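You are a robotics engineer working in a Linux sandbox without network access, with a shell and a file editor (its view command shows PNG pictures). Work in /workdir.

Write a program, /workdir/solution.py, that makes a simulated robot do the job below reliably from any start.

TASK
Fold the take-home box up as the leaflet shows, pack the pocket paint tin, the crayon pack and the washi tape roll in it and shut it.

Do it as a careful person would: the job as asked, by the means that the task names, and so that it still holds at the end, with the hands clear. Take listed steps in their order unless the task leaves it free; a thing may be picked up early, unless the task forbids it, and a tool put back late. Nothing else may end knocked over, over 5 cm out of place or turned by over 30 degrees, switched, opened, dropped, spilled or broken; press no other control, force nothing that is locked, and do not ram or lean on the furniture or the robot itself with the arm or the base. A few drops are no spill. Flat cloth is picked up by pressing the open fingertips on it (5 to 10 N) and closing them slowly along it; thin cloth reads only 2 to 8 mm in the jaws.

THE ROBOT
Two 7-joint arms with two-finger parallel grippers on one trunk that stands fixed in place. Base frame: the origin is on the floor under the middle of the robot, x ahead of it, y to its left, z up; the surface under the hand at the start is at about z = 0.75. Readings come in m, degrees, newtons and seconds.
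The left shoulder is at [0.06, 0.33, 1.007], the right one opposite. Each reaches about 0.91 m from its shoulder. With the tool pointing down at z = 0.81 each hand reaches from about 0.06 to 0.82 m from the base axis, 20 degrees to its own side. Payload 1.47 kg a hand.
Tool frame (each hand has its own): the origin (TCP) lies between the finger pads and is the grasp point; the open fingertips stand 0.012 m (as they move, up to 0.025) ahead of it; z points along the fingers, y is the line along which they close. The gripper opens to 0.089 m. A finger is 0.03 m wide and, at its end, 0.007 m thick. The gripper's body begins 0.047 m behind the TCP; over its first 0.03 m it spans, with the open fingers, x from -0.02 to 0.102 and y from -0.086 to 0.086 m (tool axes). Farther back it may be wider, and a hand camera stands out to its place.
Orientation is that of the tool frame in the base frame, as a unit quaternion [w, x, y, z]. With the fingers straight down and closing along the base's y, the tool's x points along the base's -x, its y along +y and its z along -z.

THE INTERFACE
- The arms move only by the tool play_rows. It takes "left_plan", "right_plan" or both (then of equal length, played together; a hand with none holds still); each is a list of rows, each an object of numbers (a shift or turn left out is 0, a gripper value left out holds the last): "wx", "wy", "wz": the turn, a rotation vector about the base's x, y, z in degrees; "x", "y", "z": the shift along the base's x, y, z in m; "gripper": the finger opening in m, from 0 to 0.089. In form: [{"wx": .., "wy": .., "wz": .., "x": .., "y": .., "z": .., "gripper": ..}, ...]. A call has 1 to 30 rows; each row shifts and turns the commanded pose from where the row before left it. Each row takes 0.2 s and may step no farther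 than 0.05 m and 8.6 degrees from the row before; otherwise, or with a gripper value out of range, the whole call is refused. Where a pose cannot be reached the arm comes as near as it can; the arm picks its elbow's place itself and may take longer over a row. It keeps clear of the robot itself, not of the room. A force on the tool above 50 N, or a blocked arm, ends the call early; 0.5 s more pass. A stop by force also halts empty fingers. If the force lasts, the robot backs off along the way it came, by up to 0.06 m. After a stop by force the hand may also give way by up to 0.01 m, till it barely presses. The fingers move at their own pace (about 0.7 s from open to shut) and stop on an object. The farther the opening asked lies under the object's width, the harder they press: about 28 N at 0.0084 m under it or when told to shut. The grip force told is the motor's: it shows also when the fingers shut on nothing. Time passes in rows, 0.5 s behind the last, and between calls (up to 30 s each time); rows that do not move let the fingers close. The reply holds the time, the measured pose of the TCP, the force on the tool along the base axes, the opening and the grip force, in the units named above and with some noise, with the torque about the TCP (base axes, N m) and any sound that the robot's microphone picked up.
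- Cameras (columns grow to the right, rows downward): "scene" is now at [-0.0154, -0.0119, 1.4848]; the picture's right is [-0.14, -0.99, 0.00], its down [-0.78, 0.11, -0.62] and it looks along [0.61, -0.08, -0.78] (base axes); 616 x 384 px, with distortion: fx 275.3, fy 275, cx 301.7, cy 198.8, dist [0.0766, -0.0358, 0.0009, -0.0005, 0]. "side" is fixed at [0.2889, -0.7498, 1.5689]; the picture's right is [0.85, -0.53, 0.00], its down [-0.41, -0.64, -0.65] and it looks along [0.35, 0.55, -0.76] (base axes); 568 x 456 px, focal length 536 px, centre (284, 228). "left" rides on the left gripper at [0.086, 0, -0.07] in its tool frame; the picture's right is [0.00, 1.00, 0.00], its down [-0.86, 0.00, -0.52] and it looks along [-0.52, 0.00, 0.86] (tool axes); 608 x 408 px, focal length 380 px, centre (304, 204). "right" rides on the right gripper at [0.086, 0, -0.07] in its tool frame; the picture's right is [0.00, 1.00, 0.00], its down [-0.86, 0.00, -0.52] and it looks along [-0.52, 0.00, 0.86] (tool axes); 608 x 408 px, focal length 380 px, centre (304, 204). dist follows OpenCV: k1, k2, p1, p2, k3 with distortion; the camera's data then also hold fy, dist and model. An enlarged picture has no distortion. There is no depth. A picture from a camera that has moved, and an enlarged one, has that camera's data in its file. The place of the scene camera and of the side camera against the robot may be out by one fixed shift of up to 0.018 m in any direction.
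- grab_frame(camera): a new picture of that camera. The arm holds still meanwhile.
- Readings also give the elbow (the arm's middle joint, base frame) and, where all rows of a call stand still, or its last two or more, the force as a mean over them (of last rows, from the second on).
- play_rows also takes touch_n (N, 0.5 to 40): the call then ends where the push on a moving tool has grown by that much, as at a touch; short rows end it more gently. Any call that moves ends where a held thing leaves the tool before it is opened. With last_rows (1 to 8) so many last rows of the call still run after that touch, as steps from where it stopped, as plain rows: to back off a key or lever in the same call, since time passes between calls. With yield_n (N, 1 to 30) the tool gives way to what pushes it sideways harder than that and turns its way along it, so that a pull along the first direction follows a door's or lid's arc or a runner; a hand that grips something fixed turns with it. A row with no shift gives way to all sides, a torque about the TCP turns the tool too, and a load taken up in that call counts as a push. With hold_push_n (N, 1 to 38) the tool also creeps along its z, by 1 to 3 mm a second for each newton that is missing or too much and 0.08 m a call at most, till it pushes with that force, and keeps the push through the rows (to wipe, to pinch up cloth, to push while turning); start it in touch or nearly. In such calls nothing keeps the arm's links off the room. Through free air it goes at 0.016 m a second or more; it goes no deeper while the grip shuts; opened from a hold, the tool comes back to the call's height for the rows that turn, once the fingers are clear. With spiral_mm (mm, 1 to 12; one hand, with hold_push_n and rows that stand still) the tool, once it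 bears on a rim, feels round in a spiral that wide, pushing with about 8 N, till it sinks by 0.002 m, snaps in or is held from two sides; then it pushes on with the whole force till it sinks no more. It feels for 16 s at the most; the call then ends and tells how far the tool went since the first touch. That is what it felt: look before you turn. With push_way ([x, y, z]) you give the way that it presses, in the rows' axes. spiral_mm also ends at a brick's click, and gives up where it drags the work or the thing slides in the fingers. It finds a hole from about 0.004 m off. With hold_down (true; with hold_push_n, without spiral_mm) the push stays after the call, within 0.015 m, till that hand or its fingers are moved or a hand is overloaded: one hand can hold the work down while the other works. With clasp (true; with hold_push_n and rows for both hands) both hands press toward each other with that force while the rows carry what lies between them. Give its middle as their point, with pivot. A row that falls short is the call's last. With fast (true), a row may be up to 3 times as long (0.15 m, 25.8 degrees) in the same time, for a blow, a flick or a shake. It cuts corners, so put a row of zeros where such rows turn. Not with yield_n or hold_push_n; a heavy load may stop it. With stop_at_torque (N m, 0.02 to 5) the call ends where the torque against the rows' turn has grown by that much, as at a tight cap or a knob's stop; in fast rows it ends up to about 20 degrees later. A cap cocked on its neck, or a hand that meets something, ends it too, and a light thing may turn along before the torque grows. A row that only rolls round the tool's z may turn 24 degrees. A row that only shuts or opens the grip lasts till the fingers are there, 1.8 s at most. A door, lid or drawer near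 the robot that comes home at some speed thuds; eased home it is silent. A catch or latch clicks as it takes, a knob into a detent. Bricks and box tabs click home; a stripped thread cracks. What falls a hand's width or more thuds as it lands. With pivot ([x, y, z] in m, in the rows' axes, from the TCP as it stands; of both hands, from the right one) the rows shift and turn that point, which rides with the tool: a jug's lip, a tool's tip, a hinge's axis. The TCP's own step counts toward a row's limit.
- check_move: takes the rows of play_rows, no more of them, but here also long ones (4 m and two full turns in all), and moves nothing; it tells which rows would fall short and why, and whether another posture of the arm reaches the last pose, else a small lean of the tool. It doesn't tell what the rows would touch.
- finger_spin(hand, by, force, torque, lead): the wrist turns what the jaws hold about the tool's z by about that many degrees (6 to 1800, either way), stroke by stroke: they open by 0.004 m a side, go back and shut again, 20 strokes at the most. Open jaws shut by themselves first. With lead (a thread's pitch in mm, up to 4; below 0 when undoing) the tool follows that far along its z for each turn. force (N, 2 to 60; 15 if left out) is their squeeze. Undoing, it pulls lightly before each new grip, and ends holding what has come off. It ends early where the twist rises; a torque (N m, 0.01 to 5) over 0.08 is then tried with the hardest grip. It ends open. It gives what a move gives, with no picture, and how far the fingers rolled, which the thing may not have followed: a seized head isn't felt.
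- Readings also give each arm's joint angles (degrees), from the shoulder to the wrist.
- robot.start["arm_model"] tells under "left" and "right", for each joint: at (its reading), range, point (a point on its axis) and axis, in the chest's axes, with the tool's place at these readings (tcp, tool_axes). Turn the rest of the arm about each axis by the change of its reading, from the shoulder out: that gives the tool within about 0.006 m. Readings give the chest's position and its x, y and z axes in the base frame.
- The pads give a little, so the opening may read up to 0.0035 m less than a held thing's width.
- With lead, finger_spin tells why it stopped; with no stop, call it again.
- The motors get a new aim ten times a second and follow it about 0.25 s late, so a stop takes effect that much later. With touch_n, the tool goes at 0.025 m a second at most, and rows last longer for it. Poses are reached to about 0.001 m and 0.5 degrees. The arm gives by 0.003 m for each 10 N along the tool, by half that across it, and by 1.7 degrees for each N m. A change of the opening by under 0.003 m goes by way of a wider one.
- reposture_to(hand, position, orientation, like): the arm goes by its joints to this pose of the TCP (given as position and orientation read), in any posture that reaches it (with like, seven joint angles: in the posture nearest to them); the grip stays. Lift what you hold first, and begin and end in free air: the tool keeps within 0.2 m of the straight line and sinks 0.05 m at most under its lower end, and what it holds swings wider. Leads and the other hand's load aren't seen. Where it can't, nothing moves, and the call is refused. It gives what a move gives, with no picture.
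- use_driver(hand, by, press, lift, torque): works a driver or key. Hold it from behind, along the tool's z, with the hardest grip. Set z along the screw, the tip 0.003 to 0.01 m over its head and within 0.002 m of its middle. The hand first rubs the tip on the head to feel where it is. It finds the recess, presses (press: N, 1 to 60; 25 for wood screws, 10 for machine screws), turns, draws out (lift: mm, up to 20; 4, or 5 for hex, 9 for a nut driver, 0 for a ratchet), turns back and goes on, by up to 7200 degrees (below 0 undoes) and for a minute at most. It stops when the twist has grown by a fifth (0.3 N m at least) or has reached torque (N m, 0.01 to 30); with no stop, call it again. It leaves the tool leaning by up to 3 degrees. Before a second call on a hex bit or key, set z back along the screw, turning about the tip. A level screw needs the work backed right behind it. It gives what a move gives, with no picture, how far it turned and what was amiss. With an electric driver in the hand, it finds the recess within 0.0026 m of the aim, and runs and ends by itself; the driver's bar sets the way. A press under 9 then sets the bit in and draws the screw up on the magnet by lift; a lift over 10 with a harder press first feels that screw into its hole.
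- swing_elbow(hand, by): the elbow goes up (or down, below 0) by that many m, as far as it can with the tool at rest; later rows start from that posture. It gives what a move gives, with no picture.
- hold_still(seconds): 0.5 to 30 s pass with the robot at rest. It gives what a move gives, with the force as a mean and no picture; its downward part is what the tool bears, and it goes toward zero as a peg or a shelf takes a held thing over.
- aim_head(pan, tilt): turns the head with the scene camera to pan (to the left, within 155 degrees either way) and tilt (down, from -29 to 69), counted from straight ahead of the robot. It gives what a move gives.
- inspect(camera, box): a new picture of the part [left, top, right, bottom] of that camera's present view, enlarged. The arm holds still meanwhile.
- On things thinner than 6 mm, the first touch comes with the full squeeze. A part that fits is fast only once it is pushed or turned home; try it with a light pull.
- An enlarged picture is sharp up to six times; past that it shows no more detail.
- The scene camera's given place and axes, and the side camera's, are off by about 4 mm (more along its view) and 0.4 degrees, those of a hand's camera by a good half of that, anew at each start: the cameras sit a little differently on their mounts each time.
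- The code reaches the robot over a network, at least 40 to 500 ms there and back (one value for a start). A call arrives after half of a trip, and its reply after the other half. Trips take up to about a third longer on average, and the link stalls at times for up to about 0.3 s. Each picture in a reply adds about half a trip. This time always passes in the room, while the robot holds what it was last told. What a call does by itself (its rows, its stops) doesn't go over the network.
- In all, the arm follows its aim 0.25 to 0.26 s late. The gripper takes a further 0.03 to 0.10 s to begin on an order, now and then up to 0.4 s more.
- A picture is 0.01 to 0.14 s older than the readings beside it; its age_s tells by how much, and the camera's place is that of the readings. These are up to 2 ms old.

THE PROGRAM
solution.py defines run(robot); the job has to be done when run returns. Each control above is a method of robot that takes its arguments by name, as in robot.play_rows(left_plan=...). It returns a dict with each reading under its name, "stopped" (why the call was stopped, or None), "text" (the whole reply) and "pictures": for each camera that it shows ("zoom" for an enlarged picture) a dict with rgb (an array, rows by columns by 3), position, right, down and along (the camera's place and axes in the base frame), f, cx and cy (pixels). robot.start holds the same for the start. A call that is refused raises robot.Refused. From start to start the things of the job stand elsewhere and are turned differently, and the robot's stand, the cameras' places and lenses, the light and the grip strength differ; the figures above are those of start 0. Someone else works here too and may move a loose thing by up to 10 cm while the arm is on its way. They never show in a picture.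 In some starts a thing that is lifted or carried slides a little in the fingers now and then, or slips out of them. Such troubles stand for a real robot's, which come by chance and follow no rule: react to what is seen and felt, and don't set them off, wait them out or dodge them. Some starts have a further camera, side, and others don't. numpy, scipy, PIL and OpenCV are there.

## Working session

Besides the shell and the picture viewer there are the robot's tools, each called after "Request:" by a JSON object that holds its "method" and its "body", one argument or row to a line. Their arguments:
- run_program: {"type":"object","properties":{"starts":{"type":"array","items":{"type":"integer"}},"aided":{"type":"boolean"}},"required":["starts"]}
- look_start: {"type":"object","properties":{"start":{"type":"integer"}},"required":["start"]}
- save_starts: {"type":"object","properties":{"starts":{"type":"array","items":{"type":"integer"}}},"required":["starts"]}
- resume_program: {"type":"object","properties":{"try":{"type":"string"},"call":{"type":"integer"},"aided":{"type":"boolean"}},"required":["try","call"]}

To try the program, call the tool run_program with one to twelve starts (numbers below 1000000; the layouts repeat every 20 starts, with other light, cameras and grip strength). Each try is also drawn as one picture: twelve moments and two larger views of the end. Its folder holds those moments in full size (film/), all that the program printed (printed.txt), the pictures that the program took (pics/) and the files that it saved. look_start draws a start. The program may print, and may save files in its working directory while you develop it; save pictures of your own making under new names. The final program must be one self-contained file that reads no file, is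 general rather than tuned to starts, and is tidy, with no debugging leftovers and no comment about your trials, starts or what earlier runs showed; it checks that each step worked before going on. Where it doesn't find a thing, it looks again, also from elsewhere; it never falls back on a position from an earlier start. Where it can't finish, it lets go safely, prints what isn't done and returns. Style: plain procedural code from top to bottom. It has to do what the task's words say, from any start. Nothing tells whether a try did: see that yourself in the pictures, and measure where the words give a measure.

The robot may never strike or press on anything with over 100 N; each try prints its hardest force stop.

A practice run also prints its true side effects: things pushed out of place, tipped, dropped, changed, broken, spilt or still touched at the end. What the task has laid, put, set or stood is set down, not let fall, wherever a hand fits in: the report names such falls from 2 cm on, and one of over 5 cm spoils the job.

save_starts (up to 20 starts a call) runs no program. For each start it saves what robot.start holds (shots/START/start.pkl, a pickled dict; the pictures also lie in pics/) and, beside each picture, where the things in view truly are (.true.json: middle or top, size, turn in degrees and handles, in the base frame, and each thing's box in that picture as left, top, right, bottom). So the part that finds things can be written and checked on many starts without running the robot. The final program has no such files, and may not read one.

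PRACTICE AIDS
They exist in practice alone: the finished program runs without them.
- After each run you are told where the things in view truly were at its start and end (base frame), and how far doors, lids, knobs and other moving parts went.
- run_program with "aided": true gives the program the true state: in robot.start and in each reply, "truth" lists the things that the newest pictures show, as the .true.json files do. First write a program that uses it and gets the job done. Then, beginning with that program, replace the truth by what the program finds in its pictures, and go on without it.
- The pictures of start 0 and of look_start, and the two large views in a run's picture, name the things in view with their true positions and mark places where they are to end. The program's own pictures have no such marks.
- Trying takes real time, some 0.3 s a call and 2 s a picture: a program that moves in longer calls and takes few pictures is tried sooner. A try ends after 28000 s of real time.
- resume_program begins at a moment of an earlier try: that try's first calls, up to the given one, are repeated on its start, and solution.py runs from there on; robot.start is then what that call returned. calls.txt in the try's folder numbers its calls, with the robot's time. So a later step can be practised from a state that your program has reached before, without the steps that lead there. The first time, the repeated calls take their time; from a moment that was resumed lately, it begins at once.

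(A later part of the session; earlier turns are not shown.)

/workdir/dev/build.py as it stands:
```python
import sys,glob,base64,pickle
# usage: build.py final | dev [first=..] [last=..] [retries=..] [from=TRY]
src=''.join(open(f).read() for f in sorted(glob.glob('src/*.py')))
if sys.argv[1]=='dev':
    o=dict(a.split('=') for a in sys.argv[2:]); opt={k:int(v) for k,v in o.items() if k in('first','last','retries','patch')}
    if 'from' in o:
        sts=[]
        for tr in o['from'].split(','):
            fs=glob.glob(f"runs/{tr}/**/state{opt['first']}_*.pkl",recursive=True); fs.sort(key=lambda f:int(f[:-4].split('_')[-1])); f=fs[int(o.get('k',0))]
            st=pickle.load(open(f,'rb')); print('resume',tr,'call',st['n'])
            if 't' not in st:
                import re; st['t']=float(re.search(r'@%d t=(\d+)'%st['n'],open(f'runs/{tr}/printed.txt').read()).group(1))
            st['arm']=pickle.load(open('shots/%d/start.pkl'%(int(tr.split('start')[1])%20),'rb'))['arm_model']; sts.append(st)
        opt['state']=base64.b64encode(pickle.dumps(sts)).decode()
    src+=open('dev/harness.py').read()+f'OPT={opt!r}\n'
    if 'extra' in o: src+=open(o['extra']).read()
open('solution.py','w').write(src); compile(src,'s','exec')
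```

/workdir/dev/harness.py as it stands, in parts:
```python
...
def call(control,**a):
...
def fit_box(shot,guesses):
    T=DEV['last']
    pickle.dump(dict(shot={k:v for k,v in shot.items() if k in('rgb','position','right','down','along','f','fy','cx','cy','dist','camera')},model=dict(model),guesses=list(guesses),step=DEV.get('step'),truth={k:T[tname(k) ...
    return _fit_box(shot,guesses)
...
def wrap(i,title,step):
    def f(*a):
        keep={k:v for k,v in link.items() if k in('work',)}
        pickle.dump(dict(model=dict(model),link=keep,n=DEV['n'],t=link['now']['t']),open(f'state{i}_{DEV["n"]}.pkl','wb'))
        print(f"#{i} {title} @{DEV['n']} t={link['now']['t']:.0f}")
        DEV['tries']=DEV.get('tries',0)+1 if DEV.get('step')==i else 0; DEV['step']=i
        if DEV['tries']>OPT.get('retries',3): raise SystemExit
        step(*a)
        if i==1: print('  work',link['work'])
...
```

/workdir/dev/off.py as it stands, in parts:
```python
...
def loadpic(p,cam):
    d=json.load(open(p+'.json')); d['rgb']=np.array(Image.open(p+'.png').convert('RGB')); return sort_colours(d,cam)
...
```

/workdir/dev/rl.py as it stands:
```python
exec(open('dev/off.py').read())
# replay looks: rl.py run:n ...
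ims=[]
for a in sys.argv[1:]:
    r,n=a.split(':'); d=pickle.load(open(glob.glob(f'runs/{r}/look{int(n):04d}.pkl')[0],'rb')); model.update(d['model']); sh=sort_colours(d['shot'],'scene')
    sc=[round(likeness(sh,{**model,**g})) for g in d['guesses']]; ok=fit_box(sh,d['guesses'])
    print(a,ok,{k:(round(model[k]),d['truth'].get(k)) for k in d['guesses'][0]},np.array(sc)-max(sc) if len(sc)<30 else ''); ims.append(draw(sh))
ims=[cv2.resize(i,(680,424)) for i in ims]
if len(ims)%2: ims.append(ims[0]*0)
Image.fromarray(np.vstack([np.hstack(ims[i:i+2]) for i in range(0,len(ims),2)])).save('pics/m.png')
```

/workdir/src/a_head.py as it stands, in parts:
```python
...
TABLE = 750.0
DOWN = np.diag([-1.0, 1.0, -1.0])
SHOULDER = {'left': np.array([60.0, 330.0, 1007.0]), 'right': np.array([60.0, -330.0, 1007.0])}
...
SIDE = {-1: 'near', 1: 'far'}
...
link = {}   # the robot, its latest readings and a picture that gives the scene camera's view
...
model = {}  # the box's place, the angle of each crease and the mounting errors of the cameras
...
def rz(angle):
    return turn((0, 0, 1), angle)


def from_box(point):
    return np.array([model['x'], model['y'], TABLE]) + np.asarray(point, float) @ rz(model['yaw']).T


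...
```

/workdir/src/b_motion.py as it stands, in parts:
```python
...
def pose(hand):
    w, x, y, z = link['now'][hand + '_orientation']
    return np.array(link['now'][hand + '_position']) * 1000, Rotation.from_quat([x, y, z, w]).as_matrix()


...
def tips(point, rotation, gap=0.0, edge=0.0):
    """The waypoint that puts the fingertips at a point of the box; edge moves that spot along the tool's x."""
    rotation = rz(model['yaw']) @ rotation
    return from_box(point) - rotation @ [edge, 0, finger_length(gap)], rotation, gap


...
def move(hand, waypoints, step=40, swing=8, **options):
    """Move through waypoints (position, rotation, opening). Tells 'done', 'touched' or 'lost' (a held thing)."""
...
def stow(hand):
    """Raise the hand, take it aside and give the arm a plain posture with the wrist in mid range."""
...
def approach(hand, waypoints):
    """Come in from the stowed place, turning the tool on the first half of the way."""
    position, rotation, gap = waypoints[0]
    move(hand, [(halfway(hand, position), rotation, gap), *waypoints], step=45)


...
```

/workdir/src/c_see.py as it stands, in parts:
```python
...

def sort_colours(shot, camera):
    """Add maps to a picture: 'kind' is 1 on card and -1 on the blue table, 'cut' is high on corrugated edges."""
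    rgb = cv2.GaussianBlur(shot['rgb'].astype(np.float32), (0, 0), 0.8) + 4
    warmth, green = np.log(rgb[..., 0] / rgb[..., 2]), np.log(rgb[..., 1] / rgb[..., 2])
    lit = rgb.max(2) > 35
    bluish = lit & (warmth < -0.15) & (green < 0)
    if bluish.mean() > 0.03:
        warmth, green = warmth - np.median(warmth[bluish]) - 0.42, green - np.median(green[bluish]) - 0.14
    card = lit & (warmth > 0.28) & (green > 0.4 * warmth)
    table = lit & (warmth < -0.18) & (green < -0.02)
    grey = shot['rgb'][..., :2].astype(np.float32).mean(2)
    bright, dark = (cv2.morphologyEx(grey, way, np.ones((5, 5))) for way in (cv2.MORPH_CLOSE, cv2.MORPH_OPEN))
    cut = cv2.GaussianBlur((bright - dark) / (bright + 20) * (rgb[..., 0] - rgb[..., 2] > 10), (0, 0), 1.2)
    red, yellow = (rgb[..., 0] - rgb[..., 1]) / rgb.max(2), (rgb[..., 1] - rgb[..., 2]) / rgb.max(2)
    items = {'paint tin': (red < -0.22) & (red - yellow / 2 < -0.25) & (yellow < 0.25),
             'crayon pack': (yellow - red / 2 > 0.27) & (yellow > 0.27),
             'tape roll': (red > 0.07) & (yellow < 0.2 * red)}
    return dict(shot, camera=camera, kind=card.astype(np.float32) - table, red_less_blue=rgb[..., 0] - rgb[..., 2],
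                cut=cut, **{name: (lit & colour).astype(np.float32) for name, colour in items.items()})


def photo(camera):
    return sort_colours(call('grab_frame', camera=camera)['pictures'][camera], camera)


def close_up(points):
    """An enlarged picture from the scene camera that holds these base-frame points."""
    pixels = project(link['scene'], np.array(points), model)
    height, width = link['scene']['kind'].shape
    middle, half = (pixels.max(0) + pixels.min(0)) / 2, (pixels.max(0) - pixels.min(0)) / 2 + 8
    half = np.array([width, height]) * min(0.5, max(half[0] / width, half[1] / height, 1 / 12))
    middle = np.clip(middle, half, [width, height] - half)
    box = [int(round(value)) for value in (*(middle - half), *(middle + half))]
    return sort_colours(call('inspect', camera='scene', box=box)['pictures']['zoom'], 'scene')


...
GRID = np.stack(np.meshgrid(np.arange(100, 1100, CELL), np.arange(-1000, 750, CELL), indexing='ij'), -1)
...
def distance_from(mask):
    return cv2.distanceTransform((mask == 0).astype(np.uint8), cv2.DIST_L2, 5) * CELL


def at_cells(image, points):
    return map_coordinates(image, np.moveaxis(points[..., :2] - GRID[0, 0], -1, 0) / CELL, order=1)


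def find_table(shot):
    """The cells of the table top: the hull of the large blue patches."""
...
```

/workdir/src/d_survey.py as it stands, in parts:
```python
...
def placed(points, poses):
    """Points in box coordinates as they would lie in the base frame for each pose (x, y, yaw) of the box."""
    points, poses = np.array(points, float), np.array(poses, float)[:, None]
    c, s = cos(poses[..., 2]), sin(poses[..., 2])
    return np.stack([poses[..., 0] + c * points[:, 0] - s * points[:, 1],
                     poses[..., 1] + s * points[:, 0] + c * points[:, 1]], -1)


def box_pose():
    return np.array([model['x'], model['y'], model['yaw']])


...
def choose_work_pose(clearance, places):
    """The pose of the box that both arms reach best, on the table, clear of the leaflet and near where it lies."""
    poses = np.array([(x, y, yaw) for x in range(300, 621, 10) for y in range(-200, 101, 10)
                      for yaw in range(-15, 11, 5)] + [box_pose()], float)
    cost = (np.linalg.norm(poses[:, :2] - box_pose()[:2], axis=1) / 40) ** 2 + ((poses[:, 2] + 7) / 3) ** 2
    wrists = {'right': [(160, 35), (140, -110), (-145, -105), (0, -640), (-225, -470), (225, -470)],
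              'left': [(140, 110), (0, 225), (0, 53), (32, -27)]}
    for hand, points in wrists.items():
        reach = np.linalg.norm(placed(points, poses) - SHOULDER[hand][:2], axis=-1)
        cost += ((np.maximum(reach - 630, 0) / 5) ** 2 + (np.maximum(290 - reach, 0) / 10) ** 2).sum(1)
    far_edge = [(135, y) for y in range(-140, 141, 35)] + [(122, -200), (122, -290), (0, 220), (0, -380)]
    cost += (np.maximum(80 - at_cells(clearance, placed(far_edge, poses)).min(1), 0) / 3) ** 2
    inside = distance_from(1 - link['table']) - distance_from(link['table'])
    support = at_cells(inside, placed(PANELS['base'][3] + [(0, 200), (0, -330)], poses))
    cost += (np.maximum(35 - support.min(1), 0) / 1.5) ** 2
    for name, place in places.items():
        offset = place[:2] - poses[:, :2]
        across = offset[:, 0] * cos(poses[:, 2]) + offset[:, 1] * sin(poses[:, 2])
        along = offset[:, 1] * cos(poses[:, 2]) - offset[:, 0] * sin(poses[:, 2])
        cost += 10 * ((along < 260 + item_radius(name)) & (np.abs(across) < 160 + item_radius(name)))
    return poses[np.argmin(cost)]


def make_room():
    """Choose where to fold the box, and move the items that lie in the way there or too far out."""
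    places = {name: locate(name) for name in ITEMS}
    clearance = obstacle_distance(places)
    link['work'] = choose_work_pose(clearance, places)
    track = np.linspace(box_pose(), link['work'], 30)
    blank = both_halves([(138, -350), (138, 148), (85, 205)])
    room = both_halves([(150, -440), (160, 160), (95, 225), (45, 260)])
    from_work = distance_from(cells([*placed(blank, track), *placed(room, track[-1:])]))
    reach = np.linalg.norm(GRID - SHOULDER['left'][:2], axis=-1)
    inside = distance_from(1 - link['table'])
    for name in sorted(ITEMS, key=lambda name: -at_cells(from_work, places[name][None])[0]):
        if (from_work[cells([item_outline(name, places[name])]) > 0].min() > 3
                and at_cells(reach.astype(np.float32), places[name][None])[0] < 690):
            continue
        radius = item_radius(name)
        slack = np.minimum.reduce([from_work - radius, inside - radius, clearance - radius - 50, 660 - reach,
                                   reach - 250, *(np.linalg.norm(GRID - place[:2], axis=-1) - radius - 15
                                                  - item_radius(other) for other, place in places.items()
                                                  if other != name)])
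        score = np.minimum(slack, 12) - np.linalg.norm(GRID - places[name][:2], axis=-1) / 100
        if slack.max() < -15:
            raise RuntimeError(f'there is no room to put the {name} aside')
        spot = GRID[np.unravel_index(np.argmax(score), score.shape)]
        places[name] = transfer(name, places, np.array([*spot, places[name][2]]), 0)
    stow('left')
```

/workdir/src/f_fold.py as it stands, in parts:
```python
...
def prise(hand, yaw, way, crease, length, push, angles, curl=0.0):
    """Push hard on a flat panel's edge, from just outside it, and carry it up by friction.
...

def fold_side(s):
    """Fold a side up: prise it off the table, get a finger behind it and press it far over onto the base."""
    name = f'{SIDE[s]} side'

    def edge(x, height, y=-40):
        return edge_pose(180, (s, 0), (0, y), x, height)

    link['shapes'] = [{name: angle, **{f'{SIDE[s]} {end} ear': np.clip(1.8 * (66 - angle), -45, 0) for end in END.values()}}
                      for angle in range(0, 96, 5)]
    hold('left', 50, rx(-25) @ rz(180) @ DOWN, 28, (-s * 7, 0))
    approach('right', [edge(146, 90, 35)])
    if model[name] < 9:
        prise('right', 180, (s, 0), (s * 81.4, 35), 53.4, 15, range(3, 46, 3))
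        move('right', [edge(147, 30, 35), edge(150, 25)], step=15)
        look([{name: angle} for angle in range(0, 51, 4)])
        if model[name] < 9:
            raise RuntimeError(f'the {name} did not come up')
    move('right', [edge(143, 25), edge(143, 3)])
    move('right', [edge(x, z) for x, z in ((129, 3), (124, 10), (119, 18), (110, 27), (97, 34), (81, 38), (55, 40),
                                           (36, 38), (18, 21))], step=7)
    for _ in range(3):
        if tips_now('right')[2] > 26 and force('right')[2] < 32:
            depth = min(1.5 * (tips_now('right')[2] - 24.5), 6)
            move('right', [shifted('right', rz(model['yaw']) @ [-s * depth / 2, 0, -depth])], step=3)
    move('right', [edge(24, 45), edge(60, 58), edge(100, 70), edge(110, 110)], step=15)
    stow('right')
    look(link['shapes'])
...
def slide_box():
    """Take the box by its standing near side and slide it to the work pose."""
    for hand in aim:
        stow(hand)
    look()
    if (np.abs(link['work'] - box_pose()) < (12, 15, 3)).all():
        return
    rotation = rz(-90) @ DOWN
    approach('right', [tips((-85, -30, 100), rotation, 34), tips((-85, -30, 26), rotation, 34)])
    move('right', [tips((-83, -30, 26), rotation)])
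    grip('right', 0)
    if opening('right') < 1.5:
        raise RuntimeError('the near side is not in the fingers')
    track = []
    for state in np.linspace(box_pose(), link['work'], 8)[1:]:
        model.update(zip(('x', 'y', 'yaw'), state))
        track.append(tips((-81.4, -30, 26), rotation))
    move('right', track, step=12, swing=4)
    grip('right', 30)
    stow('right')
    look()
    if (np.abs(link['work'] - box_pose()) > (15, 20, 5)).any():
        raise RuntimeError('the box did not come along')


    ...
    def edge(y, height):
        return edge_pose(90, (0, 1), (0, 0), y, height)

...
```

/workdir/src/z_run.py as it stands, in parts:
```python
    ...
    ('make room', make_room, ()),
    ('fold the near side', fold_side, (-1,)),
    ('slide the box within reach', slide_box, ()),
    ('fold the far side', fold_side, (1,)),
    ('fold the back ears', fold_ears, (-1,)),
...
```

View /workdir/pics/m.png

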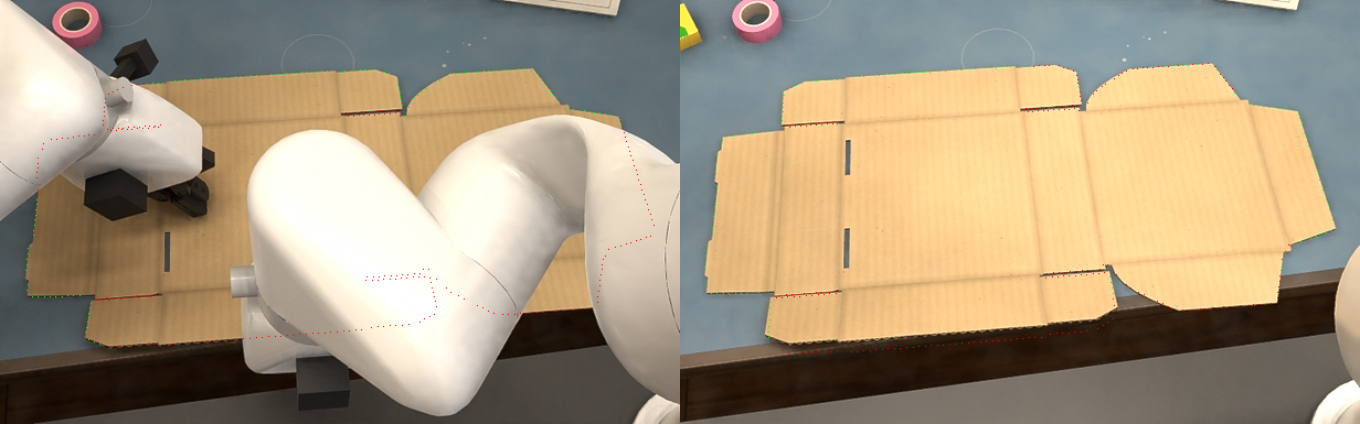

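```bash
cd /workdir; python - <<'E'
s=open('src/c_see.py').read()
s=s.replace('''    if bluish.mean() > 0.03:
        warmth, green = warmth - np.median(warmth[bluish]) - 0.42, green - np.median(green[bluish]) - 0.14
    card = lit & (warmth > 0.28) & (green > 0.4 * warmth)
    table = lit & (warmth < -0.18) & (green < -0.02)
''','''    if bluish.mean() > 0.03:
        warmth, green = warmth - np.median(warmth[bluish]) - 0.42, green - np.median(green[bluish]) - 0.14
    card = lit & (warmth > 0.28) & (green > 0.4 * warmth)
    table = lit & (warmth < -0.18) & (green < -0.02) & (rgb[..., 0] < 175)
    if shot.get('dist') is None and 'table' in link and card.any():
        rim = beyond_table(shot) & (rgb[..., 0] < np.percentile(rgb[..., 0][card], 80) / 2)
        card, table = card & ~rim, table | rim
''')
s=s.replace('''def sort_colours(shot, camera):
    """Add maps to a picture: 'kind' is 1 on card and -1 on the blue table, 'cut' is high on corrugated edges."""
''','''def beyond_table(shot):
    """The pixels that look past the edge of the table's blue top."""
    rows, columns = np.indices(shot['rgb'].shape[:2])[..., None]
    rays = ((columns - shot['cx']) * shot['right'] + (rows - shot['cy']) * shot['down']) / shot['f'] + shot['along']
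    eye = np.array(shot['position']) * 1000
    return at_cells(link['table'], eye + rays * (TABLE - eye[2]) / np.minimum(rays[..., 2:], -0.01)) == 0


def sort_colours(shot, camera):
    """Add maps to a picture: 'kind' is 1 on card and -1 on the table, 'cut' is high on corrugated edges."""
''')
open('src/c_see.py','w').write(s)

s=open('src/d_survey.py').read()
a=s.index("    poses = np.array([(x, y, yaw) for x in range(300"); b=s.index("    inside = distance_from(1 - link['table']) - distance_from")
s=s[:a]+'''    poses = np.array([(x, y, yaw) for x in range(340, 621, 10) for y in range(-200, 101, 10)
                      for yaw in range(-10, 11, 2)] + [box_pose()], float)
    cost = (np.linalg.norm(poses[:, :2] - box_pose()[:2], axis=1) / 40) ** 2 + (poses[:, 2] / 5) ** 2
    wrists = {'right': [(160, 35), (140, -110), (-145, -105), (0, -580), (-175, -375), (150, -490)],
              'left': [(140, 110), (0, 225), (0, 53), (32, -27)]}
    for hand, points in wrists.items():
        reach = np.linalg.norm(placed(points, poses) - SHOULDER[hand][:2], axis=-1)
        cost += ((np.maximum(reach - 630, 0) / 5) ** 2 + (np.maximum(245 - reach, 0) / 4) ** 2).sum(1)
    far_edge = [(185, y) for y in range(-120, 121, 30)] + [(110, -200), (110, -290), (0, 235), (0, -400)]
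    cost += (np.maximum(25 - at_cells(clearance, placed(far_edge, poses)).min(1), 0) / 2) ** 2
'''+s[b:]
s=s.replace('''    link['work'] = choose_work_pose(clearance, places)
''','''    link['work'] = choose_work_pose(clearance, places)
    cramped = np.linalg.norm((from_box((-147, -40, 0)) - SHOULDER['right'])[:2]) < 255
    link['sides'] = (1, -1) if cramped else (-1, 1)
''')
open('src/d_survey.py','w').write(s)

s=open('src/f_fold.py').read()
s=s.replace('''def fold_side(s):
    """Fold a side up: prise it off the table, get a finger behind it and press it far over onto the base."""
    name''','''def fold_side(number):
    """Fold a side up: prise it off the table, get a finger behind it and press it far over onto the base."""
    s = link['sides'][number]
    name''')
s=s.replace('''    approach('right', [edge(146, 90, 35)])
    if model[name] < 9:
        prise('right', 180, (s, 0), (s * 81.4, 35), 53.4, 15, range(3, 46, 3))
        move('right', [edge(147, 30, 35), edge(150, 25)], step=15)
''','''    if model[name] < 9:
        approach('right', [edge(146, 90, 35)])
        prise('right', 180, (s, 0), (s * 81.4, 35), 53.4, 15, range(3, 46, 3))
        move('right', [edge(147, 30, 35)], step=15)
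        stow('right')
''')
s=s.replace("    move('right', [edge(143, 25), edge(143, 3)])\n","    approach('right', [edge(146, 90)])\n    move('right', [edge(143, 25), edge(143, 3)], step=25)\n")
s=s.replace('''"""Take the box by its standing near side and slide it to the work pose."""''','''"""Take the box by its standing side and slide it to the work pose."""''')
s=s.replace('''    rotation = rz(-90) @ DOWN
    approach('right', [tips((-85, -30, 100), rotation, 34), tips((-85, -30, 26), rotation, 34)])
    move('right', [tips((-83, -30, 26), rotation)])''','''    s, rotation = link['sides'][0], rz(-90) @ DOWN
    approach('right', [tips((s * 85, -30, 100), rotation, 34), tips((s * 85, -30, 26), rotation, 34)])
    move('right', [tips((s * 83, -30, 26), rotation)])''')
s=s.replace("'the near side is not in the fingers'","f'the {SIDE[s]} side is not in the fingers'").replace("tips((-81.4, -30, 26)","tips((s * 81.4, -30, 26)")
open('src/f_fold.py','w').write(s)
s=open('src/z_run.py').read()
s=s.replace("('fold the near side', fold_side, (-1,))","('fold the first side', fold_side, (0,))").replace("('fold the far side', fold_side, (1,))","('fold the second side', fold_side, (1,))")
open('src/z_run.py','w').write(s)
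s=open('dev/harness.py').read()
s=s.replace("if k in('work',)","if k in('work','sides','table')").replace("guesses=list(guesses),step","guesses=list(guesses),table=np.packbits(link['table']),step").replace("if k in('work','sides','table')","if k in('work','sides')")
open('dev/harness.py','w').write(s)
s=open('dev/rl.py').read()
s=s.replace("sh=sort_colours(d['shot'],'scene')","link['table']=np.unpackbits(d['table'])[:GRID[...,0].size].reshape(GRID.shape[:2]) if 'table' in d else gettable(r); sh=sort_colours(d['shot'],'scene')")
s=s.replace("ims=[]\n","ims=[]\ndef gettable(r):\n    link.pop('table',0); return find_table(loadpic(sorted(glob.glob(f'runs/{r}/pics/*scene.png'))[-1][:-4],'scene'))\n",1)
open('dev/rl.py','w').write(s)
E
ls runs/062_start6/pics | head -20; ls runs/062_start6/pics | wc -l; python dev/rl.py 062_start6:45 062_start6:59; python dev/o4.py
```

```text
000_left.json
000_left.png
000_right.json
000_right.png
000_scene.json
000_scene.png
000_side.json
000_side.png
012_scene.json
012_scene.png
016_right.json
016_right.png
019_right.json
019_right.png
023_right.json
023_right.png
029_zoom.json
029_zoom.png
030_scene.json
030_scene.png
90
062_start6:45 True {'near side': (21, 19.5)} [-2158 -1982 -1766 -1547 -1223     0  -999 -2822 -3465 -4168 -4571 -5035 -5690]
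062_start6:59 True {'near side': (21, None), 'near back ear': (0, None), 'near front ear': (0, 0.0)} [ -5059  -4574  -3826  -3078  -2093      0  -2350  -6030  -7547  -8807 -10690 -11769 -13686 -15076 -13928 -13447 -13884 -14252 -13429 -13588]
0 [ 626. -220.    1.] [520. -60.   0.] ['cray', 'pain', 'tape'] 0.1
1 [ 473. -179.  -39.] [ 430. -130.    0.] ['pain', 'tape'] 0.1
2 [ 533. -229.   16.] [520. -60.   0.] ['cray', 'pain', 'tape'] 0.1
3 [ 555. -304.    1.] [ 430. -130.    0.] ['pain', 'tape'] 0.1
4 [ 510. -161.   19.] [480. -90.   2.] ['cray', 'pain', 'tape'] 0.1
5 [ 506. -105.    8.] [ 460. -100.    0.] ['pain', 'cray', 'tape'] 0.1
6 [329.  -9.  -3.] [350. -30.  10.] [] 0.1
7 [ 469. -135.  -16.] [ 450. -110.    0.] ['tape'] 0.1
8 [ 521. -175.   -5.] [480. -90.   2.] ['cray', 'tape'] 0.1
9 [ 473. -188.   -8.] [470. -90.   0.] ['cray', 'tape'] 0.1
10 [ 516. -171.  -25.] [470. -90.  -2.] ['pain'] 0.1
11 [ 430. -298.   11.] [ 430. -140.    4.] ['cray', 'tape'] 0.1
12 [453. -82.  14.] [ 440. -120.    4.] ['tape'] 0.1
13 [ 565. -163.   10.] [480. -90.   2.] ['cray', 'pain'] 0.1
14 [ 447. -215.  -16.] [ 430. -130.    0.] ['cray', 'pain', 'tape'] 0.1
15 [ 534. -188.    4.] [480. -90.   2.] ['pain', 'tape'] 0.1
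16 [397. -87. -22.] [ 420. -120.    0.] [] 0.1
17 [426. -91.   4.] [410. -90.   4.] ['tape'] 0.1
18 [437.  -2.   1.] [360. -40.  10.] ['cray', 'tape'] 0.1
there is no room to put the paint tin aside
19 [ 582. -269.  -15.] [520.  20.   0.] [] 0.1
```

```bash
cd /workdir; python - <<'E'
s=open('src/c_see.py').read()
s=s.replace('''    if shot.get('dist') is None and 'table' in link and card.any():
        rim = beyond_table(shot) & (rgb[..., 0] < np.percentile(rgb[..., 0][card], 80) / 2)
        card, table = card & ~rim, table | rim
''','')
a=s.index('def beyond_table'); b=s.index('def sort_colours')
s=s[:a]+s[b:]
s=s.replace("-1 on the table, 'cut'","-1 on the blue table, 'cut'")
s=s.replace('''def photo(camera):''','''def mark_surroundings(shot):
    """Count what is dark and lies past the edge of the blue top as table too, since the box may overhang there."""
    rows, columns = np.indices(shot['kind'].shape)[..., None]
    rays = ((columns - shot['cx']) * shot['right'] + (rows - shot['cy']) * shot['down']) / shot['f'] + shot['along']
    eye, red = np.array(shot['position']) * 1000, shot['rgb'][..., 0]
    beyond = at_cells(link['table'], eye + rays * (TABLE - eye[2]) / np.minimum(rays[..., 2:], -0.01)) == 0
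    shot['kind'][beyond & (red < np.percentile(red * (shot['kind'] > 0), 95) / 2)] = -1
    return shot


def photo(camera):''')
s=s.replace("    return sort_colours(call('inspect', camera='scene', box=box)['pictures']['zoom'], 'scene')","    return mark_surroundings(sort_colours(call('inspect', camera='scene', box=box)['pictures']['zoom'], 'scene'))")
open('src/c_see.py','w').write(s)
s=open('dev/rl.py').read()
s=s.replace("sh=sort_colours(d['shot'],'scene')","sh=mark_surroundings(sort_colours(d['shot'],'scene'))")
open('dev/rl.py','w').write(s)
E
python dev/rl.py 062_start6:45 062_start6:59; python dev/build.py dev retries=2
```

```text
062_start6:45 True {'near side': (21, 19.5)} [-1763 -1587 -1374 -1155  -833     0  -567 -2388 -3030 -3732 -4134 -4595 -5250]
062_start6:59 True {'near side': (21, None), 'near back ear': (0, None), 'near front ear': (0, 0.0)} [ -4886  -4402  -3658  -2916  -1940      0  -2101  -5747  -7263  -8523 -10401 -11476 -13389 -14774 -13621 -13425 -13573 -13941 -13260 -13281]
```

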